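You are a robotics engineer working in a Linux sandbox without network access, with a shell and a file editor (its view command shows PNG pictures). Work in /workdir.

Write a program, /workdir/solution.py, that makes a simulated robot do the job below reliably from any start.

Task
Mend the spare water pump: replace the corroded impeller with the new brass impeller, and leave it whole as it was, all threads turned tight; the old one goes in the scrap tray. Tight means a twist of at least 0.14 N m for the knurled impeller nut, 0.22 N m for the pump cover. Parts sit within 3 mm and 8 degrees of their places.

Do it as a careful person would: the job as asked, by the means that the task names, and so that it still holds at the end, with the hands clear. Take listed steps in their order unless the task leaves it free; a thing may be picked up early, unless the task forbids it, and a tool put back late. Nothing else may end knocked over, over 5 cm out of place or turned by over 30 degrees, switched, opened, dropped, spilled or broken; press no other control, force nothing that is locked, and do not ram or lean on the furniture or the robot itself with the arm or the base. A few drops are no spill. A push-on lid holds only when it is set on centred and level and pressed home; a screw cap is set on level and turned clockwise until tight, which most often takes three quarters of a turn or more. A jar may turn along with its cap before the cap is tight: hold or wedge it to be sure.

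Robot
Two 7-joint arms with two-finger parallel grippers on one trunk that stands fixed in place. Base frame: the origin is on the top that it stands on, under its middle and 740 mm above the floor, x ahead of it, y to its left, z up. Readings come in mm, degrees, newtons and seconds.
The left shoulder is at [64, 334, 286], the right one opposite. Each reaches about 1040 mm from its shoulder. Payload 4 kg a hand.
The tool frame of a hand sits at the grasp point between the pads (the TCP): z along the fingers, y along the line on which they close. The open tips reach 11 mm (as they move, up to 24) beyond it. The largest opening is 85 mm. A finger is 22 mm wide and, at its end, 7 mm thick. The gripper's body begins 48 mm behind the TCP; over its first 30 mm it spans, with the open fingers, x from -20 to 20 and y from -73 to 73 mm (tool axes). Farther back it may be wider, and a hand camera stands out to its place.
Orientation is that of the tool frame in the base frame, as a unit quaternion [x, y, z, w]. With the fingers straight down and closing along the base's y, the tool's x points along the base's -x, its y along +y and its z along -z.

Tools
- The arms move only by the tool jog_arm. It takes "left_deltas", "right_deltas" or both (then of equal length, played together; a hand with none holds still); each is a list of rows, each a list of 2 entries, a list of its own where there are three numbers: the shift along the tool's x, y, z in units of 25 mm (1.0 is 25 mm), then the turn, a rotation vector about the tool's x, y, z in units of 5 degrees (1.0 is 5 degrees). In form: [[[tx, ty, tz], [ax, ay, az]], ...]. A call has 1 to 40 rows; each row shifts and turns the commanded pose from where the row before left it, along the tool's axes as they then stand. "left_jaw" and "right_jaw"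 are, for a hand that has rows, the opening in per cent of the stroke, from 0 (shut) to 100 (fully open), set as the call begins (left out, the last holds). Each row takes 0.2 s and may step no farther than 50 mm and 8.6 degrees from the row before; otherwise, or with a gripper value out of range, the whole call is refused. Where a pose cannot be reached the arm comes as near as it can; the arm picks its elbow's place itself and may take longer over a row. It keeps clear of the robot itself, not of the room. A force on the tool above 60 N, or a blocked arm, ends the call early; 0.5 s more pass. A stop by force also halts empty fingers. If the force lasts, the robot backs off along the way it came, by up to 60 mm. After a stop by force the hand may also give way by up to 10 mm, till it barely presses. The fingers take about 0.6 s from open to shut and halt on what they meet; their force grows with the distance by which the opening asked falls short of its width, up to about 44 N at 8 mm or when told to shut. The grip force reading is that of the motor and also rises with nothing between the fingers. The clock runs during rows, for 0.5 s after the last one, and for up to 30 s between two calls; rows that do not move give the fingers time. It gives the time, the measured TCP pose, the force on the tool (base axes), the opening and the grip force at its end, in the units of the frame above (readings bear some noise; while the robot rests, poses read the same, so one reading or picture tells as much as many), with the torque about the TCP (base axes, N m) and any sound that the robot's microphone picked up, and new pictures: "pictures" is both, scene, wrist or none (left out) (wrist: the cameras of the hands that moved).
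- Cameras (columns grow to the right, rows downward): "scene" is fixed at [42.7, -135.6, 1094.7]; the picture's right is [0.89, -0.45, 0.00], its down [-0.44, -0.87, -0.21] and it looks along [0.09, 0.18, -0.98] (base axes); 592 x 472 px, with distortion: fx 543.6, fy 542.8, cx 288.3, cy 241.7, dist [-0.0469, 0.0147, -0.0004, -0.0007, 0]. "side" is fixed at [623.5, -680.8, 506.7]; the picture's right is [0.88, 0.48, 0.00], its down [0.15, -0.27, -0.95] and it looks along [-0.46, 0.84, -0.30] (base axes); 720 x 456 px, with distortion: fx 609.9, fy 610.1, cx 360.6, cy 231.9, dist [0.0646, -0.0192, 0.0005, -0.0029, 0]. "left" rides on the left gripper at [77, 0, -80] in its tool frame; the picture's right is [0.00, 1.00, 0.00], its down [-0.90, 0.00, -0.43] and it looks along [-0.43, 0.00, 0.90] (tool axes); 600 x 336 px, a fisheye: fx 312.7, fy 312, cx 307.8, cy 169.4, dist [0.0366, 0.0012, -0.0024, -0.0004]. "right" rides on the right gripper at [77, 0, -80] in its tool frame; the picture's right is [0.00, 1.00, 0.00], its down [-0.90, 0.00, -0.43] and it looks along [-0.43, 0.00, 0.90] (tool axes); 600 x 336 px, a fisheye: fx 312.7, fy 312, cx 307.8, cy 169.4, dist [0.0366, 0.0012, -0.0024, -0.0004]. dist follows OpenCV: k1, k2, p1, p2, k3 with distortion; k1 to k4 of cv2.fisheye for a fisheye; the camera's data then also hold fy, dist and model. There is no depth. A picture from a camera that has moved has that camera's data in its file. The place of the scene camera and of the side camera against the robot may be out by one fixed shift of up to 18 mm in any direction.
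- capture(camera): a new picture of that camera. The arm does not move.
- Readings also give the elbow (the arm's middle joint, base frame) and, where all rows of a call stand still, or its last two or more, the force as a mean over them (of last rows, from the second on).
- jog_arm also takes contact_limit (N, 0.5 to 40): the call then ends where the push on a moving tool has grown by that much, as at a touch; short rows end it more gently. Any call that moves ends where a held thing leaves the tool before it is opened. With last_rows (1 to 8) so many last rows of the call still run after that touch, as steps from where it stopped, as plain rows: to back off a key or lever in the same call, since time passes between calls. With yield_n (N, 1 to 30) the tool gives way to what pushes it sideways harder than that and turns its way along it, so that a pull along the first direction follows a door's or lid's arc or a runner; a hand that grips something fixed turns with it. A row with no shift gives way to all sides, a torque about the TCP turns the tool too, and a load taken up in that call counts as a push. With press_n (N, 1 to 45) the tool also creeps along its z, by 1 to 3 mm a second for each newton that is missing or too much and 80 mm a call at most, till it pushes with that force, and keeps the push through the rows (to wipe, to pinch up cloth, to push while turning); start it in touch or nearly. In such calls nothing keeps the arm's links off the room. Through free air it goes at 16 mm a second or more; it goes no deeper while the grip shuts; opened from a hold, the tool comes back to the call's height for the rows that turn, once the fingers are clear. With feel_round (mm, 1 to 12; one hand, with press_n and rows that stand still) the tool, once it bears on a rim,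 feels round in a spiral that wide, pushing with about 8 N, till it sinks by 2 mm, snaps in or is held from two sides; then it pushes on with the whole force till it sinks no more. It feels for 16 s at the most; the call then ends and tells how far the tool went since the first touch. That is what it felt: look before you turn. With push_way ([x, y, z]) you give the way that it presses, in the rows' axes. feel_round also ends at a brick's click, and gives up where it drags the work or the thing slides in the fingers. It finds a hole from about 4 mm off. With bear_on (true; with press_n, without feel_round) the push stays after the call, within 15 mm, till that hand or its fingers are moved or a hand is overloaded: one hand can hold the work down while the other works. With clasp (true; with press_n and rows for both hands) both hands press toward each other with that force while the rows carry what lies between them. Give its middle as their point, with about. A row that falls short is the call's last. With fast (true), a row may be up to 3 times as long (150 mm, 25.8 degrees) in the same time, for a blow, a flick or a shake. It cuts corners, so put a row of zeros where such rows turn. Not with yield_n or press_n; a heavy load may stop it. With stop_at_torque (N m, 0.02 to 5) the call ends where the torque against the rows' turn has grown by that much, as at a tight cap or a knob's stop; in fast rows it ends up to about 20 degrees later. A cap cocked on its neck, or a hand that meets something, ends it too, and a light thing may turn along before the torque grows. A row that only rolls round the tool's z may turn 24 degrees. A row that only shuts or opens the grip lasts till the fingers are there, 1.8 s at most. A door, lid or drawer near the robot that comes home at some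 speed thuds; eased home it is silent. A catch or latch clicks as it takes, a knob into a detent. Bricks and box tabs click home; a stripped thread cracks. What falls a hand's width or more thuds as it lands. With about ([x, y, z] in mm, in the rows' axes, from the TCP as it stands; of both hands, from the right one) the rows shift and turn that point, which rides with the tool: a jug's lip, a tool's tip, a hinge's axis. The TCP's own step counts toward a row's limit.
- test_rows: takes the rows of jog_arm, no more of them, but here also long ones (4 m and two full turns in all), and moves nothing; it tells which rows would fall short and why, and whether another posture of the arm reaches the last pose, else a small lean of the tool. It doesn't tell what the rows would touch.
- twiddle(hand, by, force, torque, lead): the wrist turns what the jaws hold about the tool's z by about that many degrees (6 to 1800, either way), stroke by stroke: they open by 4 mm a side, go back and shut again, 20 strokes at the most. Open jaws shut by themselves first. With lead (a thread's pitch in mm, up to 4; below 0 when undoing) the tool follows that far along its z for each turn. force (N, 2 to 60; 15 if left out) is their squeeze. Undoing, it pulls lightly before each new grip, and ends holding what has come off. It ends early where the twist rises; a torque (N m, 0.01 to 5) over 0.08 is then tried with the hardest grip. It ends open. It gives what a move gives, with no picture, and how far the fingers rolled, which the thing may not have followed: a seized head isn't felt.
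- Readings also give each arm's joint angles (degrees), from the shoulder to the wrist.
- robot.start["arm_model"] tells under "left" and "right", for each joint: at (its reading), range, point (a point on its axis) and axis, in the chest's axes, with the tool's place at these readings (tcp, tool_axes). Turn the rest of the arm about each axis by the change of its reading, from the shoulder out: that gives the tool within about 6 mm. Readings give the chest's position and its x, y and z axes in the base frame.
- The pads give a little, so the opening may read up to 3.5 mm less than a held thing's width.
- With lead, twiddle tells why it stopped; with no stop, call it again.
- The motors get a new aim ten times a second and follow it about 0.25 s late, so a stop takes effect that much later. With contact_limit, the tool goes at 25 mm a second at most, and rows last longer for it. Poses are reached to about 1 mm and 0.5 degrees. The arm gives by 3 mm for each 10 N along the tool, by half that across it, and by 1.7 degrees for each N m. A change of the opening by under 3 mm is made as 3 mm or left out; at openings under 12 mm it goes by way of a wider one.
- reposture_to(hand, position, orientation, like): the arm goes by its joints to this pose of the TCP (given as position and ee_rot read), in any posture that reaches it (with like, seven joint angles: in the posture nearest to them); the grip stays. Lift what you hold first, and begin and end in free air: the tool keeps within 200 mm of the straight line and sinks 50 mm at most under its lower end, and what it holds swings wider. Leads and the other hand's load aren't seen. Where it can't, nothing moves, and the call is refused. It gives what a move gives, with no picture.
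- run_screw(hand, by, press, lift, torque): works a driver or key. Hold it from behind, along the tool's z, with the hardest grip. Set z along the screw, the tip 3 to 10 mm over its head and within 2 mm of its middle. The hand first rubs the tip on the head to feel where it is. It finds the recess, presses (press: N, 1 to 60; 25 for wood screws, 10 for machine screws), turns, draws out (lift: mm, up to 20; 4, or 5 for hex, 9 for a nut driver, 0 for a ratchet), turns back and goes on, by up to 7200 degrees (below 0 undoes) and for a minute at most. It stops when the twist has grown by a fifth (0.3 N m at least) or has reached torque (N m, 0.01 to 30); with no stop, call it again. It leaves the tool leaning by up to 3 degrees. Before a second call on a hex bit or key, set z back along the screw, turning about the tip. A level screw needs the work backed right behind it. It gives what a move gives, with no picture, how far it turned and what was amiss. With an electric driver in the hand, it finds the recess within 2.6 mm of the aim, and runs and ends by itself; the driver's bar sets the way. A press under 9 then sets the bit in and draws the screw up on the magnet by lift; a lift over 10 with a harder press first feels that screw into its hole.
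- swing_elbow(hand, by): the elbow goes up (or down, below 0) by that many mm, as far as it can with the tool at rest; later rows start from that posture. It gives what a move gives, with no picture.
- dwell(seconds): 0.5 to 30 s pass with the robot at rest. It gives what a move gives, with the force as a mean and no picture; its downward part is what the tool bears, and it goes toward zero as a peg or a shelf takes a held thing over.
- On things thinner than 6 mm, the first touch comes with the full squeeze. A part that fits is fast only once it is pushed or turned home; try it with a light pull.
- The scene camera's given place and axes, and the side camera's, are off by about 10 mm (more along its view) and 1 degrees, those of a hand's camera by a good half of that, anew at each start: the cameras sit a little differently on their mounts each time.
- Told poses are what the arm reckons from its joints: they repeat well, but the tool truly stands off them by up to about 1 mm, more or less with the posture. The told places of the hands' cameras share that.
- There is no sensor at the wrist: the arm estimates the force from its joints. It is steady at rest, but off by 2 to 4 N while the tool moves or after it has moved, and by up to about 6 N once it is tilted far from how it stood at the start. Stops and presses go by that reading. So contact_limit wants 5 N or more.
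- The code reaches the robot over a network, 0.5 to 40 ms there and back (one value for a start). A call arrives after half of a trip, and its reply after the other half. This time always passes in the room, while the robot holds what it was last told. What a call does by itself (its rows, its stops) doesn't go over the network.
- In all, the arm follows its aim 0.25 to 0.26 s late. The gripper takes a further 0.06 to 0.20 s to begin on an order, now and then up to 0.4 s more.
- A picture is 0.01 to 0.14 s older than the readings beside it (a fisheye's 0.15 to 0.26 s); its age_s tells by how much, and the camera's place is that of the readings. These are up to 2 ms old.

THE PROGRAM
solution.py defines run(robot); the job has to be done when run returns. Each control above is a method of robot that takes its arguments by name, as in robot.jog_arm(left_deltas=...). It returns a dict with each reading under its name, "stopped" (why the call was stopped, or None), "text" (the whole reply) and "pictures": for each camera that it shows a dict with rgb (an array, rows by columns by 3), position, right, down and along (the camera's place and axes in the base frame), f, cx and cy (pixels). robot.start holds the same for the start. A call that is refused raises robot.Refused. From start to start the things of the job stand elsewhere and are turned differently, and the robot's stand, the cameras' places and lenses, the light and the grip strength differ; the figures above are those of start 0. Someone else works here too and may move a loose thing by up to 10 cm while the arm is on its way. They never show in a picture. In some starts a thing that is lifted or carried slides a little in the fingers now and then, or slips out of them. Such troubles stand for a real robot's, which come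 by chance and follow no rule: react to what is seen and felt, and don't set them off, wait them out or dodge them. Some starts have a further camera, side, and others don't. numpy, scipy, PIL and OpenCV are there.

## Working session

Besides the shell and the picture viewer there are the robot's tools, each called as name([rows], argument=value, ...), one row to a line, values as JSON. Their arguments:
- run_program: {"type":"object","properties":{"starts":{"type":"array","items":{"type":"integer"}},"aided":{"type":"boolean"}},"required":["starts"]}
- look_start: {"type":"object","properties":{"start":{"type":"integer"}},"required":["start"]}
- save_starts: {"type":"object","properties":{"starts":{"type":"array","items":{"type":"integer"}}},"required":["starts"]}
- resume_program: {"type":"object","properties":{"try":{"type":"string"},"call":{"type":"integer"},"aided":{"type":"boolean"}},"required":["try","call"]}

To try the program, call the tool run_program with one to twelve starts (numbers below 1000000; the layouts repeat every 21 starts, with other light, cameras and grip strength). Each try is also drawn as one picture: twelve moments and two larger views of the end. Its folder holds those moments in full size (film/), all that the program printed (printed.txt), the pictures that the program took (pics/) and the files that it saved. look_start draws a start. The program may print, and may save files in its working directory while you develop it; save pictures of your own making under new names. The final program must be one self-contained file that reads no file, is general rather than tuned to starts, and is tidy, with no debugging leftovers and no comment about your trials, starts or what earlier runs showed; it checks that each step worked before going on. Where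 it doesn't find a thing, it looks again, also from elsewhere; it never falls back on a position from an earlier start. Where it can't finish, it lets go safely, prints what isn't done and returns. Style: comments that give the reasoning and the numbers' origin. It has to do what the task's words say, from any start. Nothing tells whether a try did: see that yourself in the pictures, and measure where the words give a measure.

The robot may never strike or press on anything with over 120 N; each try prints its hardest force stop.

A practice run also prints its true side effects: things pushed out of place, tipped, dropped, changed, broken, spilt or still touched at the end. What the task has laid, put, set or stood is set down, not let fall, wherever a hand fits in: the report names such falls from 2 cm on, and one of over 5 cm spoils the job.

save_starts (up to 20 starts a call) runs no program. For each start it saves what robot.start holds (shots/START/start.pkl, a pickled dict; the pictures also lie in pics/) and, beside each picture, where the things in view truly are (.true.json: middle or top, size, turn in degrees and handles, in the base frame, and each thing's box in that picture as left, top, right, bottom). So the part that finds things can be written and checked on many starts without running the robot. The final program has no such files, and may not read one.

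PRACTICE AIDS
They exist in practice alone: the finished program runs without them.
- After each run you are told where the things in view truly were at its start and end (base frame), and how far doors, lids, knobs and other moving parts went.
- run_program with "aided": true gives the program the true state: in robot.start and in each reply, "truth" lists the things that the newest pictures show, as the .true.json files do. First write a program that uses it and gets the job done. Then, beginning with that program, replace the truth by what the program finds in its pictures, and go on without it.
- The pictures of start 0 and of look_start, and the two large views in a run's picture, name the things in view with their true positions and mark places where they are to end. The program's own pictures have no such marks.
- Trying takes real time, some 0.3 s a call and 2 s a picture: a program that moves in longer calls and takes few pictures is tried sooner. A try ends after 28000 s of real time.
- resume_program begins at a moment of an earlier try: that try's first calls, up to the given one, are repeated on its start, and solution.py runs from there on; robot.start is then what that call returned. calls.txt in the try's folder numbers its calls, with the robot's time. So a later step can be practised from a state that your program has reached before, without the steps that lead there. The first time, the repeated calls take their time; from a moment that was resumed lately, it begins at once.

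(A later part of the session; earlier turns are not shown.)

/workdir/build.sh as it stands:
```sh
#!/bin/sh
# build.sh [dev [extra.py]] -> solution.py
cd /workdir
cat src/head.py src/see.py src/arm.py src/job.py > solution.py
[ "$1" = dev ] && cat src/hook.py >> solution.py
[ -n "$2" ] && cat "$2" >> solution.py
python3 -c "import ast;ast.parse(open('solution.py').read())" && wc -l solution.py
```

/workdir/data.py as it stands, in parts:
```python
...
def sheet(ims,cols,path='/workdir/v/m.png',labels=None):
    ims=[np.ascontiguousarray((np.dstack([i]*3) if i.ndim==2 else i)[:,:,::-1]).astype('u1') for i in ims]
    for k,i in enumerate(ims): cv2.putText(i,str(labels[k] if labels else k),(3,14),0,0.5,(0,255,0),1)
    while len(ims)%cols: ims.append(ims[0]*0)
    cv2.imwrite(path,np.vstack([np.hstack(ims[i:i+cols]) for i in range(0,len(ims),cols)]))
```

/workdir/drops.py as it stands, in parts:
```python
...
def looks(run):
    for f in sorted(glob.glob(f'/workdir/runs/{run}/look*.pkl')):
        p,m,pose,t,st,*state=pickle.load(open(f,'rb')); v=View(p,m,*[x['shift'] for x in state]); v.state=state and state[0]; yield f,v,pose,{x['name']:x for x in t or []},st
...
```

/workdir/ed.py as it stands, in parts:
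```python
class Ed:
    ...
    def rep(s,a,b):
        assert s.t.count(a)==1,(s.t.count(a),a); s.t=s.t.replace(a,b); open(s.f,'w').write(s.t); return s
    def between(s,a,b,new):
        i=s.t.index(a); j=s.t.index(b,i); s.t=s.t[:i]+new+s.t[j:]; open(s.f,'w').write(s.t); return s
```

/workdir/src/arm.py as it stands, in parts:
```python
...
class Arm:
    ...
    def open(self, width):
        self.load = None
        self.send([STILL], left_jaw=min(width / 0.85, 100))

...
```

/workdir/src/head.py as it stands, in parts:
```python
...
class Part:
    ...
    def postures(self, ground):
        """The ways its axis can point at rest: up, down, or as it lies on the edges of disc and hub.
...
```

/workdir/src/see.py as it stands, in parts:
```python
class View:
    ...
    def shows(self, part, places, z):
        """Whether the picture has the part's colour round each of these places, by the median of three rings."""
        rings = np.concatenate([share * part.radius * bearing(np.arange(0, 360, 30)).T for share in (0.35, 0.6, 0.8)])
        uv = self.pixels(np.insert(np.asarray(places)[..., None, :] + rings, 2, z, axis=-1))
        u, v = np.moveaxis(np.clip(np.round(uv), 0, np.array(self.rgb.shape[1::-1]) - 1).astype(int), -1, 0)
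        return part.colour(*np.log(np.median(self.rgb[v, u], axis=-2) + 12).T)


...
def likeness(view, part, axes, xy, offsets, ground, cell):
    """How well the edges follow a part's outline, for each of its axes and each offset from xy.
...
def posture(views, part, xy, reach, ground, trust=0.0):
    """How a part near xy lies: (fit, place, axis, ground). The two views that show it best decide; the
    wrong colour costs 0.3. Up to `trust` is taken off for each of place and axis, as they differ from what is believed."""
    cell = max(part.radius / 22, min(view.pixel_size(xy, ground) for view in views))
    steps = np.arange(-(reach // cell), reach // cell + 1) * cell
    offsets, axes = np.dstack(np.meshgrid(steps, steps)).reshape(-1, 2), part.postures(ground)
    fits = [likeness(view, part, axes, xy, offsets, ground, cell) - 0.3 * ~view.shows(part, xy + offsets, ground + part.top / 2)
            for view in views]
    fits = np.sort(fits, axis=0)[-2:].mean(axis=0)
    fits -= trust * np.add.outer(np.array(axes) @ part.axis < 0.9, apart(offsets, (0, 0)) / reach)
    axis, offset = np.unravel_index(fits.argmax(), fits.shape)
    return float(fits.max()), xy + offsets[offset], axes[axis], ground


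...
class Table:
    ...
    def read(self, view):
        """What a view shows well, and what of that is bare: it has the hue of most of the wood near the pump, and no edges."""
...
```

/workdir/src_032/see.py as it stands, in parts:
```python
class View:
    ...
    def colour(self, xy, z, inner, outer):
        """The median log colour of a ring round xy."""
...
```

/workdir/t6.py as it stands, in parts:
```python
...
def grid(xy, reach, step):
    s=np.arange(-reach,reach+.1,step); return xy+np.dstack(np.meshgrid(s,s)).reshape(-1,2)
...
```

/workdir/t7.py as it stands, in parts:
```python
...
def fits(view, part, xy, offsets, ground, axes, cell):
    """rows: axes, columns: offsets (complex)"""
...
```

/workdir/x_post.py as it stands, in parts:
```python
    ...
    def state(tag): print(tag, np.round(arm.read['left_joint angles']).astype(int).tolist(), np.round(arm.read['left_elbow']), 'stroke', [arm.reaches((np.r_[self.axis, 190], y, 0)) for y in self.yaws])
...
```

```bash
cd /workdir; sed -n 1,345p src/job.py
```

```text
class Job:
    """Every trip starts and ends with the hand upright over the pump."""

    def __init__(self, robot):
        self.robot, self.arm = robot, Arm(robot)
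        self.parts = self.cover, self.diffuser, self.nut, self.old, self.new = pump_parts()
        self.scene = View(robot.start["pictures"]["scene"])
        self.mount, self.shift = np.zeros(6), np.zeros(2)
        self.axis = self.tray = self.table = None
        self.yaws = None        # the ends of the hand's stroke over the pump
        self.home = None        # readings from high over the pump, in the middle of that stroke
        self.grips = []         # (closing direction, TCP) while the fingers were on the pump
        self.way = []           # the poses that led away from the pump
        self.twist = 0          # by how much the hand's yaw is past that of the part it holds
        self.misses = []        # poses at which the part of this step was looked for or gripped in vain
        self.shut = []          # poses that the arm set out for and did not get to

    # ----- getting about

    def fold_right_arm(self):
        """Shoulder to wrist joint angles that stand the right arm over its own base, inside the table's
        outline and clear of the left arm's reach. The upper arm is stood up first, so that the swing
        stays over the base; the left hand moves in before the right forearm takes its place."""
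        swing, *_, roll = self.arm.read["right_joint angles"]
        self.arm.reposture("right", [swing, 0, swing - 8, 88, 0, 92, roll])
        self.arm.reposture("right", [-20, 0, -20, 88, 0, 92, roll])
        self.arm.move([250, -50, 400], -90)
        self.arm.reposture("right", [-73, 20, -108, 80, 0, 45, roll])

    def straighten(self):
        """The arm picks its own posture, and may come back to the pump with its elbow sunk or its wrist
        flipped, so that it cannot turn a full stroke. Flipping it back swings the hand wide, so that is done high up."""
        arm, pose = self.arm, self.arm.pose
        if arm.read["left_joint angles"][5] * self.home["left_joint angles"][5] < 0:
            self.over_pump(SURVEY)
            arm.reposture("left", self.home["left_joint angles"])
            arm.take_measured()
            arm.move(*pose)
        elif arm.read["left_elbow"][2] < self.home["left_elbow"][2] - 40:
            arm.read = self.robot.swing_elbow(hand="left", by=200)

    def follow(self, way):
        self.way = (self.way or [self.arm.pose]) + way
        self.arm.travel(way)

    def set_out(self, route):
        """Changes over to a route, where the two part. The turn over the pump that a route begins with
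        is not undone on the way back."""
        shared = sum(one is other for one, other in zip(self.way, route))
        self.leave(max(shared - 1, 0))
        self.way = route
        wary = dict(contact_limit=12) if self.misses and not self.arm.load else {}  # see `margin` in `route`
        self.arm.travel(route[shared:] if shared else [(route[0][0], self.arm.yaw, 0), *route], **wary)

    def leave(self, until=0):
        """Goes back the way it came, from the leg of it that the hand is on."""
        if self.way:
            places = np.array([place for place, _, _ in self.way])
            off = np.linalg.norm(places - self.arm.place, axis=1)
            detours = off[:-1] + off[1:] - np.linalg.norm(np.diff(places, axis=0), axis=1)
            leg = max(np.argmax(detours < detours.min() + 1), until)
            self.arm.travel(self.way[until:leg + 1][::-1])
            self.way = []
            if self.home and not until:
                self.straighten()

    def get_back(self):
        """Returns to the pump after the arm was blocked. It picks its own posture, and may have come by
        one in which the way back is shut; then the hand steps aside and goes up from there."""
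        arm = self.arm
        try:
            return self.leave()
        except Blocked:
            if not self.way:
                raise
            hub, (x, y, z) = self.way[0], arm.aim
        things, hold = self.things(), arm.load or Hold.on(self.diffuser)
        for turn, step, angle in product((0, 45, -45, 90, -90), (0, 50, 100), range(0, 360, 45)):
            aside = np.r_[[x, y] + step * bearing(angle), max(z, LOW)], arm.yaw + turn, 0
            way = [(np.r_[x, y, max(z, LOW)], arm.yaw, 0), aside, (np.r_[aside[0][:2], max(hub[0][2], HIGH)], *aside[1:]), hub]
            if clearance(hold.balls(aside), things) > 0 and arm.reaches(*way):
                arm.travel(way)
                self.way = []
                return
        raise Trouble("the arm finds no way back to the pump")

    def things(self, but=None):
        """What stands on the table, as upright cylinders: the pump's body, the ring that its terminal
        box and outlet stand in, its head, the tray, and the parts."""
        things = [(self.axis, 53, 0, 150), (self.axis, 76, 58, 150), (self.axis, 48, 150, 198), (self.tray, 60, 0, 22)]
        things += [(part.place, part.radius, 0, part.ground + (2 * part.radius if part.on_side else part.top))
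                   for part in self.parts if not part.in_pump and part is not but]
        return [thing for thing in things if thing[0] is not None]

    def missed(self, xy, reach=30):
        return sum(apart(place, xy) < reach for place, _, _ in self.misses)

    def route(self, choices, xy, ground, chosen=False):
        """A way from over the pump to the standoff from a part that rests at xy, for the best of these
        (hold, yaw, lean), and that hold. None if there is none. Where the place was `chosen`, not given,
        the camera too has to be over known ground, and the hand has to get at the part again."""
        arm, part = self.arm, choices[0][0].part
        known = self.table.known(self.things())
        things = [thing for thing in self.things(but=part)  # all but what it lies in or on
                  if not (thing[0] is self.tray and apart(xy, self.tray) < 55 or thing[0] is self.axis and apart(xy, self.axis) < 50)]
        # The balls and cylinders are drawn wide. After a miss they may overlap, and the hand feels its way.
        margin = -10 if self.missed(xy) and not arm.load else 2

        def balls(hold, way):
            poses = [tuple(a + (b - a) * share for a, b in zip(*leg)) for leg in zip(way, way[1:]) for share in np.linspace(0, 1, 7)]
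            return np.concatenate([hold.balls(pose)[:None if arm.load else -1] for pose in poses])

        ends = []
        for hold, yaw, lean in choices:
            rest = hold.pose(xy, ground, yaw, lean)
            low = backed(rest, np.clip((LOW - rest[0][2]) / np.cos(np.radians(lean)), part.standoff + 10, 140))
            # A part that is still tipped after this is next taken with the opposite lean.
            again = hold.pose(xy, ground, yaw, -lean * (abs(hold.slant + lean) > 65) if chosen else lean)
            gap = clearance(balls(hold, [low, rest, again]), things)
            wrists, cameras = np.stack([hold.balls(rest), hold.balls(again)], axis=1)[-3:-1]
            # A part that slips from a height fares badly, so the crossing is kept short: as much of
            # the turn as can be is made over the pump's middle, where it would only drop back.
            start = np.clip(yaw, *self.yaws)
            cost = abs(yaw - start) / 3 + abs(start - arm.yaw) / 15 - min(gap, 20) - 15 * (known(wrists) + known(cameras))
            cost += 40 * sum(apart(place, rest[0]) < 30 and abs(wrap(yaw - tried, 180)) < 20 for place, tried, _ in self.misses)
            near = backed(rest, part.standoff)
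            shut = any(apart(place, near[0]) < 50 and abs(yaw - tried) < 30 for place, tried, _ in self.shut)
            if gap > margin and not shut and (known(cameras) or not chosen):
                ends.append((cost, hold, start, low, near, [backed(rest, -5), again]))
        ends.sort(key=itemgetter(0))

        for _, hold, _, low, near, tests in ends if self.way else []:  # on the table already: stay low
            way = [self.way[-2], low]
            if (clearance(balls(hold, way), things) > margin and known(np.linspace(way[0][0], low[0], 7)[1:])
                    and arm.reaches(*way, *tests, *way[::-1])):
                return self.way[:-1] + [low, near], hold
        # The right forearm overhangs a part of the table. The hand gets under it from a place beside it.
        sides = [xy + radius * bearing(angle) for radius in (120, 180) for angle in range(0, 360, 30) if not chosen]
        for side in [None, *sorted(filter(known, sides), key=lambda side: apart(side, self.axis) + apart(side, xy))]:
            for _, hold, start, low, near, tests in ends:
                hub, top = np.r_[self.axis, hold.carry], max(hold.carry, low[0][2])
                places = [np.r_[low[0][:2], top]] if side is None else [np.r_[side, top], np.r_[side, low[0][2]]]
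                way = [(hub, start, 0), *[(place, *low[1:]) for place in places], low]
                back = self.way[::-1] or [(hub, arm.yaw, 0)]
                if clearance(balls(hold, way[1:]), things) > margin and arm.reaches(*back, *way, *tests, *way[::-1]):
                    return way + [near], hold
        return None

    def yaws_at(self, xy, yaw):
        """The yaws within the wrist's range over xy that are some multiple of 45 from this one."""
        return yaw + 45 * (round((self.arm.straight_yaw(xy) - yaw) / 45) + np.arange(-4, 5))

    def pump_yaw(self, yaw, period):
        """Of the yaws that repeat this one, that nearest to the middle of the hand's range over the pump."""
        middle = np.mean(self.yaws)
        return middle + wrap(yaw - middle, period)

    def over_pump(self, z, yaw=None):
        self.arm.move([*self.axis, z], yaw, 0)

    # ----- finding things

    def look(self):
        self.arm.settle()  # a picture is up to 0.26 s old, and the arm settles 0.25 s late
        view = View(self.robot.capture(camera="left")["pictures"]["left"], self.mount, self.shift)
        if self.table:
            self.table.add(view)
        return view

    def survey(self, stops, z):
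        """Views from over these (place, yaw). The hand keeps within 300 of the trunk, where the room is
        free at this height, and turns so that it gets there."""
        for xy, yaw in stops:
            for turn in (0, 45, -45, 90, -90):
                way = [(np.r_[self.arm.aim[:2], z], self.arm.yaw, 0), (np.r_[xy * min(1, 300 / apart(xy, (0, 0))), z], yaw + turn, 0)]
                if self.arm.reaches(*way):
                    with suppress(Blocked):
                        self.follow(way)
                        yield self.look()
                    self.get_back()
                    break

    def tour(self, guesses):
        """Views from over these places, and then from all round the pump."""
        ring = [(self.axis + 150 * bearing(60 * count), self.yaws[count % 2]) for count in range(6)]
        ring.sort(key=lambda stop: apart(stop[0], guesses[0]) if guesses else 0)
        stops = [(xy + share * (self.axis - xy), np.mean(self.yaws) + turn) for xy in guesses for share, turn in ((0, 30), (0.5, -30))]
        return self.survey(stops + ring, SURVEY)

    def search(self, name, find, guesses):
        """Looks from one place after another until `find` sees the thing clearly, or takes the best of
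        all. Gives its place and the view of it."""
        best = (0.5, None, None)
        for view in self.tour(guesses):
            best = max([best] + [(fit, xy, view) for fit, xy in find(view)], key=itemgetter(0))
            if best[0] > 0.68:  # other things on the table fit by up to 0.64
                break
        self.leave()
        if best[1] is None:
            raise Trouble(f"the {name} is nowhere to be seen")
        return best[1:]

    def note(self, part, view, xy, axis, ground):
        """Takes down how a part lies. If it stands upright, its round edges give its place more finely."""
        if part is self.nut and axis @ part.axis < 0:  # it looks the same from both ends
            axis = -axis
        part.place, part.axis, part.ground = xy, axis, ground
        if part.on_side:
            part.yaw = heading(axis)
        elif ground < HEAD and (axis[2] > 0 or part is self.nut):
            part.place = next((place for _, place in match(view, part.edges, xy, ground, 5)), xy)
            if part.square:  # the hub is an octagon with its corners on the square's axes
                part.yaw = square_yaw(view, part.place, ground + part.top, part.square)[0] + 22.5

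    def spot(self, part):
        """Looks at a part from its standoff. False if it is not there."""
        view = self.look()
        fit, *lie = posture([view], part, part.place, 35, part.ground, trust=0.06)
        if fit > 0.4:
            self.note(part, view, *lie)
        return fit > 0.4

    def search_head(self, part):
        """The likeliest ways in which a part of its colour lies propped up beside the pump's shaft."""
        views = []
        for yaw in np.linspace(*self.yaws, 3):
            self.over_pump(HIGH + 15, yaw)
            views.append(self.look())
        leads = [max((posture([view], part, self.axis + 27 * bearing(angle), 14, 140) for view in views), key=itemgetter(0))
                 for angle in range(0, 360, 45)]
        leads = [max((posture(views, part, xy, 6, ground) for ground in range(128, 160, 4)), key=itemgetter(0))
                 for _, xy, _, _ in sorted(leads, key=itemgetter(0))[-3:]]
        return [lead for lead in leads if apart(lead[1], self.axis) > 6]  # the head's own edges run round its axis

    def find_part(self, part):
        """Finds a part that has slipped or been moved, however it now lies."""
        taken = self.table.under([thing for thing in self.things(but=part) if thing[1] != 76 and thing[0] is not self.tray], 0)

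        def grounds(xy):  # the tray's floor is 4 high, the pump's board 14; its corners reach out to 102
            return [4] if apart(xy, self.tray) < 55 else [7, 0, 14] if apart(xy, self.axis) < 102 else [0]

        def merit(lead):
            fit, xy, _, ground = lead
            near = apart(xy, self.tray) < 60 or apart(xy, self.axis) < 120
            doubt = 0 if self.table.bare[self.table.cell(xy)] else 0.1 if near else 0.25
            doubt += 0.1 * self.missed(xy)
            return fit - doubt - 0.0003 * apart(xy, part.place) - (ground < HEAD and taken[self.table.cell(xy)])

        views, leads, found = [], [], []
        for view in self.tour([part.place]):
            views.append(view)
            leads += [posture([view], part, xy, 20, grounds(xy)[0]) for xy in self.table.covered(view) if apart(xy, self.axis) < 350]
            leads = sorted(leads, key=merit)[-8:]
            found = [posture(views, part, xy, 10, ground) for _, xy, _, _ in leads for ground in grounds(xy)]
            if len(views) > 1 and any(merit(lead) > 0.65 for lead in found):
                self.leave()
                break
        else:
            found += self.search_head(part)
        best = max(found, key=merit, default=None)
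        if not best or merit(best) < 0.3 or len(self.misses) > TRIES:
            raise Trouble(f"the {part.name} is nowhere to be seen")
        self.note(part, min(views, key=lambda view: apart(view.place, best[1])), *best[1:])

    def find_impeller(self):
        def find(view):
            return [(fit, xy) for fit, xy in sightings(view, self.new, self.axis, 0, 400) if apart(xy, self.axis) > 70]
        xy, view = self.search(self.new.name, find, [xy for _, xy in find(self.scene)[:1]])
        self.note(self.new, view, xy, UP, 0)
        self.table.bare |= self.table.under([(xy, self.new.radius)], 10)

    def map_table(self):
        for _ in self.tour([]):
            pass

    def find_tray(self):
        def find(view):
            return [(fit, xy) for fit, xy in match_tray(view, self.axis, 350) if apart(xy, self.axis) > 110]
        guesses = [xy for _, xy in find(self.scene)[:1]] if self.tray is None else [self.tray]
        self.tray, _ = self.search("scrap tray", find, guesses)

    def find_pump(self):
        """Looks where the scene camera has the cover, and then from a ring round the trunk."""
        cover = self.cover
        places = [xy for _, xy in sightings(self.scene, cover, (0, 0), cover.seat, 330)[:2]]
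        places += [220 * bearing(angle) for angle in (-20, -60, 20, -100, -140)]
        for view in self.survey([(xy, self.arm.yaw) for xy in places], 400):
            for _, xy in sightings(view, cover, self.arm.aim[:2], cover.seat, 200)[:2]:
                if self.sight_pump(xy):
                    return
        raise Trouble("the pump is nowhere to be seen")

    def yaw_range(self, xy):
        """The yaws at which the hand can work on a pump at xy: of the stretches that allow a quarter
        turn with some to spare, that which has the camera facing most nearly ahead."""
        def works(yaw):
            return self.arm.reaches(*[(np.r_[xy, z], yaw, 0) for z in (self.arm.aim[2], 155)])
        straight = 15 * round(self.arm.straight_yaw(xy) / 15)
        stretches = [list(stretch) for good, stretch in groupby(range(straight - 195, straight + 196, 15), works) if good]
        # Farther round than 120 from straight, the elbow has to swing out to help the wrist.
        stretches = [sorted(one, key=lambda yaw: abs(yaw - straight))[:17] for one in stretches if np.ptp(one) > 100]
        return min(((min(one), max(one)) for one in stretches), key=lambda ends: abs(np.mean(ends)), default=None)

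    def sight_pump(self, xy):
        """Calibrates on what looks like the cover. A picture of one, as on the leaflet, fails here,
        because it does not keep its place between the views."""
        yaws = self.yaw_range(xy) if apart(xy, (0, 0)) < 330 else None
        if yaws is None:
            return False
        start, pictures = self.arm.pose, []
        for z, share in ((400, 0.5), (SURVEY, 0), (250, 0), (250, 0.33), (250, 0.67), (250, 1), (SURVEY, 1), (SURVEY, 0.5)):
            pose = (np.r_[xy, z], yaws[0] + share * np.ptp(yaws), 0)
            if self.arm.reaches(pose):
                self.arm.move(*pose)
                pictures.append(self.look().picture)
        axis, mount, agreeing = calibrate(pictures, self.cover, xy)
        if agreeing < 5:
            self.arm.move(*start)
            return False
        self.axis, self.mount = axis, mount
        yaws = self.yaw_range(axis) or yaws
        half = np.ptp(yaws) // 45 * 45 / 2  # a stroke is a multiple of 45 long, so that each new grip meets flats
        self.yaws = np.mean(yaws) - half, np.mean(yaws) + half
        self.table = Table(axis, [(0, 0), self.robot.start["arm_model"]["right"]["point"][0]])
        for picture in pictures:
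            self.table.add(View(picture, mount))
        self.way = []
        self.over_pump(SURVEY, np.mean(self.yaws))
        self.home = self.arm.read
        self.over_pump(HIGH)
        return True

    def find_shaft(self):
        """Reads how the shaft's square is turned, where it shows bright in the old impeller's hub. The
        camera is brought nearly over it, so that the stud on it hides nothing."""
        readings = []
        for turn in (0, 30, -30, 45, -45):
            yaw = np.mean(self.yaws) + turn
            pose = (np.r_[self.axis - 60 * bearing(yaw), 205], yaw, 0)
            if len(readings) < 3 and self.arm.reaches(pose):
                self.follow([pose])
                readings.append(square_yaw(self.look(), self.axis, self.old.seat + self.old.top, self.old.square))
                self.leave()
        total = sum(clarity * np.exp(4j * np.radians(yaw)) for yaw, clarity in readings)
        if abs(total) < 0.3:
```

```bash
cd /workdir; sed -n 345,690p src/job.py
```

```text
        if abs(total) < 0.3:
            raise Trouble("the square of the shaft cannot be made out")
        self.old.yaw = self.new.seat_yaw = np.degrees(np.angle(total)) / 4 + 22.5

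    def feel_axis(self):
        """Shut on a part of the pump, the hand is drawn onto its axis along the line of closing."""
        self.grips.append((self.arm.axes[:2, 1], self.arm.place[:2]))

    def refine_axis(self):
        """Grips at several yaws give the axis to a few tenths. The camera is out by as much elsewhere."""
        ways, places = np.array(self.grips).transpose(1, 0, 2)
        change = np.linalg.lstsq(ways, np.sum(ways * (places - self.axis), axis=1), rcond=0.2)[0]
        self.axis, self.shift = self.axis + change, self.shift + change

    # ----- taking and laying

    def grasp(self, hold, depth):
        """Goes so far along the fingers, and shuts them. If their tips land, the part stands higher than thought."""
        arm, part = self.arm, hold.part
        if arm.slide(depth * arm.aim_axes[:, 2]):
            arm.travel([backed(arm.pose, 2 + tips(hold.width) - tips(hold.jaw))])
        arm.grip(hold)
        part.yaw += wrap(arm.yaw - part.yaw, 45)  # the pads turn it until they lie on its flats
        self.twist = arm.yaw - part.yaw

    def route_to(self, part):
        """A route for taking a part as it lies, from as nearly over its top as the hand gets. As a last
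        resort the hand lies almost flat, camera up, to reach in between the pump and the robot."""
        def awkwardness(choice):
            hold, _, lean = choice
            return abs(lean) > LEAN, hold.askew, abs(lean if hold.askew else hold.slant)

        choices = [(Hold.on(part, part.axis, yaw, lean), yaw, lean)
                   for yaw in self.yaws_at(part.place, part.yaw) for lean in (0, 20, -20, LEAN, -LEAN, -62)]
        choices = sorted((choice for choice in choices if choice[0]), key=awkwardness)
        routes = (self.route(list(alike), part.place, part.ground) for _, alike in groupby(choices, awkwardness))
        return next(filter(None, routes), None)

    def fish(self, part):
        """Takes a part that lies propped up, by whatever of it the fingers get round. For the nut in the
        pump's head they close along the wall, and keep 4 nearer to the shaft so as to pass it."""
        arm, outward = self.arm, heading(part.place - self.axis)
        width, tight = min(2 * part.radius, 71), part is self.nut and part.ground > HEAD
        hold = Hold(part, np.array([0, 0, tips(width) - 7]), np.array([0, 1, 0]), width, room=2.5 if tight else 7)
        choices = [(hold, yaw, 0) for yaw in self.yaws_at(part.place, outward) if not tight or abs(wrap(yaw - outward, 180)) < 1]
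        way, _ = self.route(choices, part.place - 4 * tight * bearing(outward),
                            part.ground + part.height(part.axis) - part.radius) or (None, None)
        if not way:
            raise Trouble(f"the hand cannot get at the {part.name}")
        arm.open(hold.jaw)
        self.set_out(way)
        self.grasp(hold, part.standoff)
        if arm.slide(20 * UP):
            arm.load = None
            raise Slip(f"the fingers caught something else than the {part.name}")

    def pick(self, part):
        """Takes a part from where it lies. It is looked at from close by first, since it may have been
        moved. If look after look shows it lying differently, it is in none of its usual postures."""
        arm, doubts = self.arm, 0
        while part.ground < HEAD and doubts + self.missed(part.place) < 4:
            way, hold = self.route_to(part) or (None, None)
            seen, place, axis = False, part.place, part.axis
            if way:
                arm.open(hold.jaw)
                self.set_out(way)
                seen = self.spot(part)
                turn = wrap(part.yaw - arm.yaw, 45)
                if seen and apart(part.place, place) < 8 and part.axis @ axis > 0.95 and abs(turn) < 8 + 8 * part.on_side:
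                    arm.travel([backed(hold.pose(part.place, part.ground, arm.yaw + turn, arm.lean), part.standoff)])
                    return self.grasp(hold, part.standoff)
                self.leave()
            doubts = doubts + 1 if seen else 0
            if not seen:
                self.misses.append((place, arm.yaw, 0))
                self.find_part(part)
        return self.fish(part)

    def lay(self, xy, ground, lean, chosen=False):
        """Sets the held part down there. False, and the part kept, if there is no way or something is under it."""
        arm, hold, part = self.arm, self.arm.load, self.arm.load.part
        way, _ = self.route([(hold, yaw, lean) for yaw in self.yaws_at(xy, arm.yaw)], xy, ground, chosen) or (None, None)
        if not way:
            return False
        self.set_out(way)
        # It may have slid in the fingers by up to 12. From there on it goes straight down, so as not to skid.
        landed = not arm.slide(backed(way[-1], -part.standoff)[0] + 18 * UP - arm.aim)
        if landed:
            arm.slide(-38 * UP)
            arm.open(hold.jaw)
            part.place, part.ground, part.yaw = (arm.place + arm.axes @ hold.middle)[:2], ground, arm.yaw - self.twist
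            part.axis = max(part.postures(ground), key=lambda axis: axis @ arm.axes @ hold.axis)
        arm.travel(way[-1:])
        if landed:
            seen = self.spot(part)
            self.leave()
            if not seen:
                self.find_part(part)
        return landed

    def best_leans(self):
        """The lean that brings the held part nearest to upright; else none."""
        hold = self.arm.load
        return [0] if hold.straight or hold.askew else [int(np.clip(-hold.slant, -LEAN, LEAN)), 0]

    def lay_aside(self):
        """Lays the held part on bare table. Taken with a lean to one side and laid with a lean to the
        other, it is turned by 76: from its head onto its side, or from there so far that it falls upright."""
        part = self.arm.load.part
        for lean in self.best_leans():
            for xy in islice(self.table.spots(self.things(but=part), part.radius, self.arm.place), 25):
                if self.lay(xy, 0, lean, chosen=True):
                    return
        raise Trouble(f"there is no room to lay the {part.name}")

    def take_out(self, part):
        """Takes a part off the pump, unscrewing it if need be."""
        arm, hold = self.arm, Hold.on(part)
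        arm.open(hold.jaw)
        self.over_pump(HIGH, self.yaws[0] if part.turns else self.pump_yaw(part.yaw, 45))
        arm.settle()
        foot = part.seat + part.loose * part.turns * part.pitch
        self.over_pump(foot + part.top + tips(0) + 12)
        self.grasp(hold, arm.aim[2] - foot - part.grip)
        if part.turns:
            self.unscrew(part)
        elif part is self.diffuser:
            part.seat_yaw = part.yaw
        if arm.slide_to(hold.carry - 12, step=5):
            raise Trouble(f"the {part.name} is stuck on the pump")
        part.in_pump, part.place = False, self.axis

    def take(self, part):
        if part.in_pump:
            self.take_out(part)
        elif not self.arm.load:
            self.pick(part)

    def recover(self, part):
        """After a slip or a missed grip: where is the part now?"""
        self.over_pump(HIGH)
        self.arm.open(85)
        # Over the pump it may have dropped back, if not all the way.
        if apart(part.place, self.axis) < 90 and self.missed(self.axis, 8) < 2:
            self.over_pump(HIGH, np.mean(self.yaws))
            view = self.look()
            part.in_pump = any(sightings(view, part, self.axis, part.seat + rise, 8) for rise in (0, 10, 20))
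        if not part.in_pump:
            self.find_part(part)

    def persist(self, part, attempt):
        arm, lost, self.misses = self.arm, False, []
        for _ in range(TRIES):
            try:
                self.get_back()
                if lost:
                    self.recover(part)
                    lost = False
                if attempt(part):
                    return
            except Slip as slip:
                print(f"{slip}: looking for it")
                arm.take_measured()
                if not arm.load:
                    self.misses.append(arm.pose)
                arm.open(arm.read["left_width"] + 14)
                part.place, part.in_pump, lost = arm.place[:2], False, True
            except Blocked as block:
                print(f"{block}: trying another way")
                self.shut += self.way[-1:]
        raise Trouble(f"{TRIES} tries with the {part.name} have failed")

    # ----- threads

    def regrip(self, part, yaw, turns_off):
        """Takes a new hold on a threaded part that is so many turns from tight."""
        hold = Hold.on(part)
        self.arm.open(hold.jaw)
        self.arm.roll(yaw)
        self.over_pump(part.seat + part.grip + part.pitch * np.clip(turns_off, 0, part.turns))
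        self.arm.grip(hold)

    def unscrew(self, part):
        """Strokes anticlockwise, from a grip at the stroke's start, until a light pull lifts the part.
        The arm's give takes up the rise within a stroke."""
        arm, (low, high) = self.arm, self.yaws
        turned = part.loose * part.turns
        while turned < part.turns + 3:
            self.feel_axis()
            arm.roll(high)
            self.feel_axis()
            self.refine_axis()
            turned += (high - low) / 360
            if turned > part.turns - 0.3:
                part.loose = True
                if not arm.slide(8 * UP, step=2):
                    self.twist = arm.yaw - part.yaw
                    return
            self.regrip(part, low, turned)
        raise Trouble(f"the {part.name} does not come off")

    def screw_on(self, part):
        """Strokes clockwise until the part is tight. False if it never is.

        The full grip is the torque limiter: at 0.5 N m on the nut and 1 N m on the cover, well over what
        is asked, the flats begin to prise the fingers apart. The opening shows that far more surely than
        the noisy torque reading does, so both are asked for, in short steps near the thread's end."""
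        arm, (low, high) = self.arm, self.yaws
        turned, start = 0, arm.yaw  # the first grip is on the flats that it was brought by
        while turned < part.turns + 2:
            self.regrip(part, start, part.turns - turned)
            arm.move(arm.aim - (0.5 + part.pitch * (start - low) / 360) * UP)  # a light push all through the stroke
            arm.roll(max(start - 360 * max(part.turns - 0.2 - turned, 0), low))
            narrowest, twist = arm.read["left_width"], 0
            while arm.yaw > low + 1:
                arm.roll(max(arm.yaw - 6, low))
                narrowest, twist = min(narrowest, arm.read["left_width"]), max(twist, arm.read["left_ft_torque"][2])
                if arm.read["left_width"] > narrowest + 0.5 and twist > 2 * part.tight:
                    print(f"The {part.name} is tight: {twist:.2f} N m.")
                    return True
            turned, start = turned + (start - low) / 360, high
        return False

    def stands_home(self, part):
        """Feels the height of a part's top with the shut fingertips: a cocked one jams tight too high."""
        arm, top = self.arm, part.seat + part.top + tips(0)
        arm.open(arm.load.jaw)
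        self.over_pump(top + 10)
        arm.open(0)
        home = arm.slide_to(top - 6, step=2) and arm.place[2] < top + 2
        self.over_pump(top + 10)
        return home

    def seat(self, part):
        """Lowers the held part into the pump and lets go. False, and the part kept, if it does not go in."""
        arm, hold = self.arm, self.arm.load
        rest = part.seat + part.turns * part.pitch + part.grip

        def is_in():  # a part that misses stops at least 4 too high
            return arm.place[2] < rest + 2

        self.leave()
        arm.settle()
        self.over_pump(hold.carry - 10, arm.yaw if part.turns else self.pump_yaw(part.seat_yaw + self.twist, 90))
        arm.slide_to(rest - 7, force=10)
        felt = not is_in()
        if felt:
            arm.press([STILL] * 2, press_n=8, feel_round=4)
        if not is_in() and part.square:  # on the shaft but turned a little: rock it by 10 degrees each way
            arm.press([[[0, 0, 0], [0, 0, 0.4 * way]] for way in [1] * 5 + [-1] * 10 + [1] * 5], press_n=6)
        if part is self.nut and arm.place[2] < rest - 4:  # upside down, it passes over the thread without catching
            hold.axis = -hold.axis
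        part.in_pump = is_in() and hold.straight
        if part.in_pump:
            arm.open(hold.jaw)
        if felt:
            arm.come_free(hold.carry)
        if felt or not part.in_pump:
            self.over_pump(hold.carry)
        return part.in_pump

    # ----- the steps

    def put_aside(self, part):
        """Done once the part lies anywhere on the table but in the tray."""
        if part.in_pump or part.ground or self.arm.load:
            self.take(part)
            self.lay_aside()
        return not part.ground

    def scrap(self, part):
        """Done once the part is seen within the tray, whose sides are at least 47 from its middle."""
        self.find_tray()
        if not (part.in_pump or self.arm.load) and apart(part.place, self.tray) < 35:
            return True
        self.take(part)
        if not any(self.lay(self.tray, 4, lean) for lean in self.best_leans()):  # the tray's floor is 4 high
            self.lay_aside()
        return False

    def check_scrap(self):
        self.misses = []
        self.find_part(self.old)
        self.persist(self.old, self.scrap)

    def refit(self, part):
        self.take(part)
        if not (self.arm.load.straight and self.seat(part)):  # a new, straight grip is needed
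            self.lay_aside()
            return False
        home = not part.turns or (self.screw_on(part) and self.stands_home(part))
        self.arm.open(Hold.on(part).jaw)
        self.over_pump(HIGH)
        return home

    def steps(self):
        def step(attempt, part):
            return lambda: self.persist(part, attempt)
        return [
            ("fold the right arm away", self.fold_right_arm),
            ("find the pump", self.find_pump),
            ("look round the table", self.map_table),
            ("find the scrap tray", self.find_tray),
            ("find the brass impeller", self.find_impeller),
            ("unscrew the cover", step(self.put_aside, self.cover)),
            ("lift out the diffuser ring", step(self.put_aside, self.diffuser)),
            ("unscrew the nut", step(self.put_aside, self.nut)),
            ("find the shaft", self.find_shaft),
            ("put the corroded impeller in the scrap tray", step(self.scrap, self.old)),
            ("fit the brass impeller", step(self.refit, self.new)),
            ("screw the nut tight", step(self.refit, self.nut)),
            ("put the diffuser ring back", step(self.refit, self.diffuser)),
            ("screw the cover tight", step(self.refit, self.cover)),
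            ("see that the corroded impeller is still in the tray", self.check_scrap),
            ("lift the hand clear", lambda: self.over_pump(SURVEY))]

    def let_go(self):
        """Sets down what is held on whatever is before the fingers, and goes up."""
        arm = self.arm
        arm.take_measured()
        if arm.load:
            arm.slide_to(0)
            arm.open(arm.load.jaw)
        self.get_back()


def run(robot):
    job = Job(robot)
    steps = job.steps()
    for done, (_, step) in enumerate(steps):
        try:
            step()
        except (Trouble, robot.Refused) as trouble:
            print(f"Stopped: {trouble}. Not done: {'; '.join(name for name, _ in steps[done:])}.")
            try:
                job.let_go()
            except (Trouble, robot.Refused) as further:
                print(f"The hand could not be cleared: {further}.")
            return
    print("The pump is mended.")
```

```bash
cd /workdir; kill -- -$(cat /tmp/bash_jobs.1000/769405ff553a/pid); cat t13.py; cat ed.py; cat x_fault.py; ls runs | tail -15; df -h /workdir | tail -1
```

```text
# replay find_part on recorded tours; in-pump checks
from drops import *
import time,re
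exec(open('/workdir/src/arm.py').read()+open('/workdir/src/job.py').read())
from multiprocessing import Pool
class Fake(Job):
    def __init__(s): pass
    def leave(s,*a): pass
    def tour(s,g):
        for v in s.views: s.used+=1; s.table.add(v); yield v
    def search_head(s,part): s.used+=0.5; return []
def one(run):
    L=list(looks(run)); out=[]; table=None; i=0; n=0; seen=set()
    while i<len(L):
        f,v,pose,t,st=L[i]; S=v.state
        if S['axis'] is None: i+=1; continue
        if table is None:
            table=Table(S['axis'],[(0,0),(64,-334)])
            for _,w,*_ in L[1:i]: table.add(View(w.picture,pickle.load(open(f,'rb'))[1]))
        if st and st[-1].startswith('recover'):
            p=PARTS[st[-1].split(':')[1]]; x=S['truth'].get(NAMES[p.name])
            hit=[round(h[0],2) for rise in (0,10,20) for h in sightings(v,p,S['axis'],p.seat+rise,8)[:1]]
            out.append(f"{run[4:]} {f[-7:-4]} INPUMP? {p.name[:8]} {hit} true r{apart(x['centre'],S['axis']):.0f} z{x['centre'][2]}")
        if st and st[-1].startswith('find_part'):
            k=i
            while k<len(L) and L[k][4]==st and str(L[k][1].state['misses'])==str(S['misses']): k+=1
            name=st[-1].split(':')[1]; x=L[k-1][1].state['truth'].get(NAMES[name]); key=(name,tuple(x['centre']))
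            if key not in seen and x['centre'][2]>0:
                seen.add(key); J=Fake(); J.parts=J.cover,J.diffuser,J.nut,J.old,J.new=pump_parts(); J.axis,J.tray,J.misses,J.table=S['axis'],S['tray'],[],table
                for p in J.parts: vars(p).update(S['parts'][p.name])
                p=next(p for p in J.parts if p.name==name); J.views=[l[1] for l in L[i:k]]; J.used=0; t0=time.process_time()
                try: J.find_part(p); r=f"err {apart(p.place,x['centre']):.0f} tilt {np.degrees(np.arccos(p.axis[2])):.0f} g{p.ground}"
                except Trouble: r='NONE'
                out.append(f"{run[4:]} {f[-7:-4]} {name[:12]} true {x['centre']} t{x['tilt']} -> {r} views {J.used}/{k-i} cpu {time.process_time()-t0:.0f}")
            for l in L[i:k]: table.add(l[1])
            i=k; continue
        table.add(v); i+=1
    return '\n'.join(out)
if __name__=='__main__':
    with Pool(2) as P:
        for s in P.imap(one,[d.split('/')[-1] for d in sorted(glob.glob('/workdir/runs/'+sys.argv[1]))]): print(s,flush=True)
class Ed:
    def __init__(s,f): s.f='/workdir/src/'+f+'.py'; s.t=open(s.f).read()
    def rep(s,a,b):
        assert s.t.count(a)==1,(s.t.count(a),a); s.t=s.t.replace(a,b); open(s.f,'w').write(s.t); return s
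    def between(s,a,b,new):
        i=s.t.index(a); j=s.t.index(b,i); s.t=s.t[:i]+new+s.t[j:]; open(s.f,'w').write(s.t); return s

# ---- experiment: drops at random places of the carries (dev only)
_R = []; _DROPS = []
_travel = Arm.travel
def _travel2(self, way):
    if not _R: _R.append(np.random.default_rng(int(abs(sum(self.robot.start['left_joint angles'])) * 10) + __SEED__))
    rng = _R[0]
    if self.load and not self.load.part.in_pump and len(_DROPS) < __MOST__:
        rows = self.rows(way, 24); job = _BOX[0]; place = self.aim.copy(); axes = self.aim_axes; rate = []
        for r in rows:
            step = axes @ np.array(r[0]) * 25; place = place + step; axes = axes @ Rotation.from_rotvec(np.radians(np.array(r[1]) * 5)).as_matrix()
            rate.append(np.linalg.norm(step) / __EVERY__ * (__HEAD__ if 4 < apart(place - step, job.axis) < 30 or 4 < apart(place, job.axis) < 40 and apart(step, (0, 0)) > 3 else 1))
        hits = np.flatnonzero(rng.random(len(rows)) < rate)
        if hits.size:
            k = max(hits[0] - 1, 0); hold = self.load
            if k: self.send(rows[:k])
            self.load = None; _DROPS.append(hold.part.name)
            self.send(rows[k:k + 3] + [STILL] * 3, left_jaw=(self.read['left_width'] + 4) / 0.85); self.load = hold
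            self.take_measured()
            _NOTE.append(f"t={self.read['time_s']:.0f} DROP {hold.part.name[:8]} r{apart(self.place, job.axis):.0f} z{self.place[2]:.0f}")
            raise Slip(f'(dropped {hold.part.name})')
    return _travel(self, way)
Arm.travel = _travel2
_BOX = []; _init = Job.__init__
def _init2(self, r): _init(self, r); _BOX.append(self)
Job.__init__ = _init2
035_start109
035_start110
035_start111
036_start104
036_start105
036_start106
036_start109
036_start110
036_start111
037_start101
037_start105
037_start106
037_start109
037_start110
037_start111
/dev/vda        252G  4.9G   77G   7% /
```

```bash
cd /workdir; sed -i 's/def _travel2(self, way):/def _travel2(self, way, **o):/; s/return _travel(self, way)$/return _travel(self, way, **o)/' x_fault.py
python3 - <<'E'
from ed import Ed
e=Ed('see')
e.rep("return part.colour(*np.log(np.median(self.rgb[v, u], axis=-2) + 12).T)","return part.colour(*np.moveaxis(np.log(np.median(self.rgb[v, u], axis=-2) + 12), -1, 0))")
e.between("    offsets, axes = np.dstack(np.meshgrid(steps, steps)).reshape(-1, 2), part.postures(ground)\n","    fits = np.sort(fits","""    grid, axes, fits = np.dstack(np.meshgrid(steps, steps)), part.postures(ground), []
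    offsets = grid.reshape(-1, 2)
    for view in views:
        wrong = cv2.resize(1.0 - view.shows(part, xy + grid[1::4, 1::4], ground + part.top / 2), grid.shape[:2])
        fits.append(likeness(view, part, axes, xy, offsets, ground, cell) - 0.3 * wrong.ravel())
""")
E
cat drops.py; sed -n '/^def posture/,/^def match_tray/p' src/see.py
```

```text
import sys; sys.path.insert(0,'/workdir')
import pickle,glob,numpy as np,cv2
exec(open('/workdir/src/head.py').read()+open('/workdir/src/see.py').read())
from data import sheet
NAMES = {'pump cover': 'pump cover', 'diffuser ring': 'diffuser ring', 'impeller nut': 'knurled impeller nut', 'corroded impeller': 'corroded impeller', 'brass impeller': 'new brass impeller'}
PARTS={p.name:p for p in pump_parts()}
def looks(run):
    for f in sorted(glob.glob(f'/workdir/runs/{run}/look*.pkl')):
        p,m,pose,t,st,*state=pickle.load(open(f,'rb')); v=View(p,m,*[x['shift'] for x in state]); v.state=state and state[0]; yield f,v,pose,{x['name']:x for x in t or []},st
def crop(view,c,size=60,out=200):
    u,v=view.pixels(np.array(c,float)); s=size/view.pixel_size(c[:2],c[2])
    M=np.array([[out/2/s,0,out/2-u*out/2/s],[0,out/2/s,out/2-v*out/2/s]])
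    return cv2.warpAffine(view.rgb,M,(out,out),flags=cv2.INTER_CUBIC)
if __name__=='__main__':
    ims=[];lab=[]
    for d in sorted(glob.glob('/workdir/runs/031_*')):
        run=d.split('/')[-1]; per={}
        for f,view,pose,t,st in looks(run):
            if st and st[0].startswith('drop:') and len(st)==1:
                n=st[0][5:]; x=t.get(NAMES[n])
                if x and (x['tilt']>5 or x['centre'][2]>100): per.setdefault(n,[]).append((crop(view,x['centre'],PARTS[n].radius+22,170),f"{run[9:]}/{f[-6:-4]} t{x['tilt']}"))
        for n,l in per.items():
            for im,la in (l[:1]+l[-2:]): ims.append(im); lab.append(la)
    sheet(ims,9,labels=lab)
def posture(views, part, xy, reach, ground, trust=0.0):
    """How a part near xy lies: (fit, place, axis, ground). The two views that show it best decide; the
    wrong colour costs 0.3. Up to `trust` is taken off for each of place and axis, as they differ from what is believed."""
    cell = max(part.radius / 22, min(view.pixel_size(xy, ground) for view in views))
    steps = np.arange(-(reach // cell), reach // cell + 1) * cell
    grid, axes, fits = np.dstack(np.meshgrid(steps, steps)), part.postures(ground), []
    offsets = grid.reshape(-1, 2)
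    for view in views:
        wrong = cv2.resize(1.0 - view.shows(part, xy + grid[1::4, 1::4], ground + part.top / 2), grid.shape[:2])
        fits.append(likeness(view, part, axes, xy, offsets, ground, cell) - 0.3 * wrong.ravel())
    fits = np.sort(fits, axis=0)[-2:].mean(axis=0)
    fits -= trust * np.add.outer(np.array(axes) @ part.axis < 0.9, apart(offsets, (0, 0)) / reach)
    axis, offset = np.unravel_index(fits.argmax(), fits.shape)
    return float(fits.max()), xy + offsets[offset], axes[axis], ground


def match_tray(view, xy, reach, most=3):
```

```bash
cd /workdir; sed -i 's/grid\[1::4, 1::4\]/grid[::4, ::4]/' src/see.py
cat > t14.py <<'E'
from drops import *
import time,cProfile,pstats
exec(open('/workdir/src/arm.py').read()+open('/workdir/src/job.py').read())
L=list(looks('035_start105'))
ims=[];lab=[]
for f,v,pose,t,st in L[27:33]:
    print(f[-7:-4],st,np.round(pose[0]),pose[1], v.state['parts']['diffuser ring']['place'])
    ims.append(v.rgb); lab.append(f[-7:-4])
sheet(ims,2,labels=lab)
E
python3 t14.py; sed -i 's/r=f"err {apart(p.place,x\[.centre.\]):.0f} tilt/r=f"{np.round(p.place)} err {apart(p.place,x["'"'"'centre'"'"'"[1:-1]]):.0f} tilt/' /dev/null; python3 - <<'E'
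s=open('/workdir/t13.py').read()
s=s.replace('r=f"err {','r=f"{np.round(p.place)} err {')
open('/workdir/t13.py','w').write(s)
E
time python3 t13.py '035_start105'
```

```text
028 ['recover:diffuser ring'] [ 150. -130.  240.] -75.0 [ 149.7 -129.8]
029 ['recover:diffuser ring', 'find_part:diffuser ring'] [ 150. -130.  330.] -75.0 [ 149.7 -129.8]
030 ['recover:diffuser ring', 'find_part:diffuser ring'] [ 150. -130.  330.] -75.0 [ 149.7 -129.8]
031 ['recover:diffuser ring', 'find_part:diffuser ring'] [   0. -130.  330.] 37.5 [ 149.7 -129.8]
032 ['recover:diffuser ring', 'find_part:diffuser ring'] [  75. -260.  330.] -277.5 [ 149.7 -129.8]
033 ['refit:diffuser ring', 'pick:diffuser ring', 'spot:diffuser ring'] [ 290. -266.   82.] -135.0 [ 259.92 -296.37]
start105 014 INPUMP? impeller [0.85, 0.86] true r0 z165.0
start105 024 impeller nut true [278.0, -206.0, 7.0] t0 -> [ 279. -207.] err 1 tilt 0 g0 views 2/2 cpu 17
start105 028 INPUMP? diffuser [] true r203 z15.0
start105 029 diffuser rin true [260.0, -300.0, 15.0] t180 -> [ 260. -296.] err 4 tilt 180 g0 views 4/4 cpu 26sed: couldn't edit /dev/null: not a regular file

real	0m23.231s
user	0m44.686s
sys	0m0.721s
```

View /workdir/v/m.png

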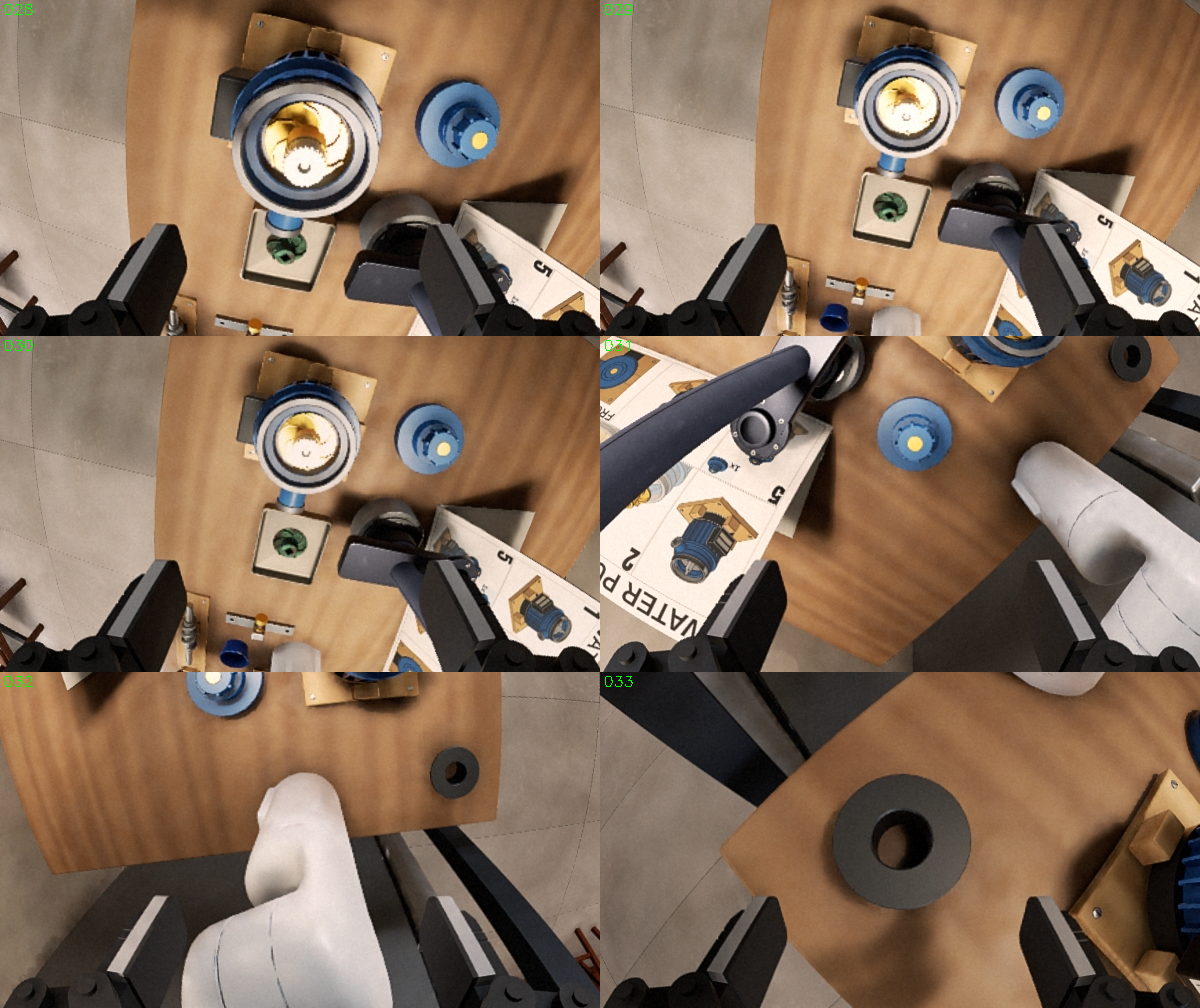

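```bash
cd /workdir
(python3 t13.py '035_start1[01][0189]' > t13.out 2>&1 &) ; ./build.sh dev
```

```text
1452 solution.py
```

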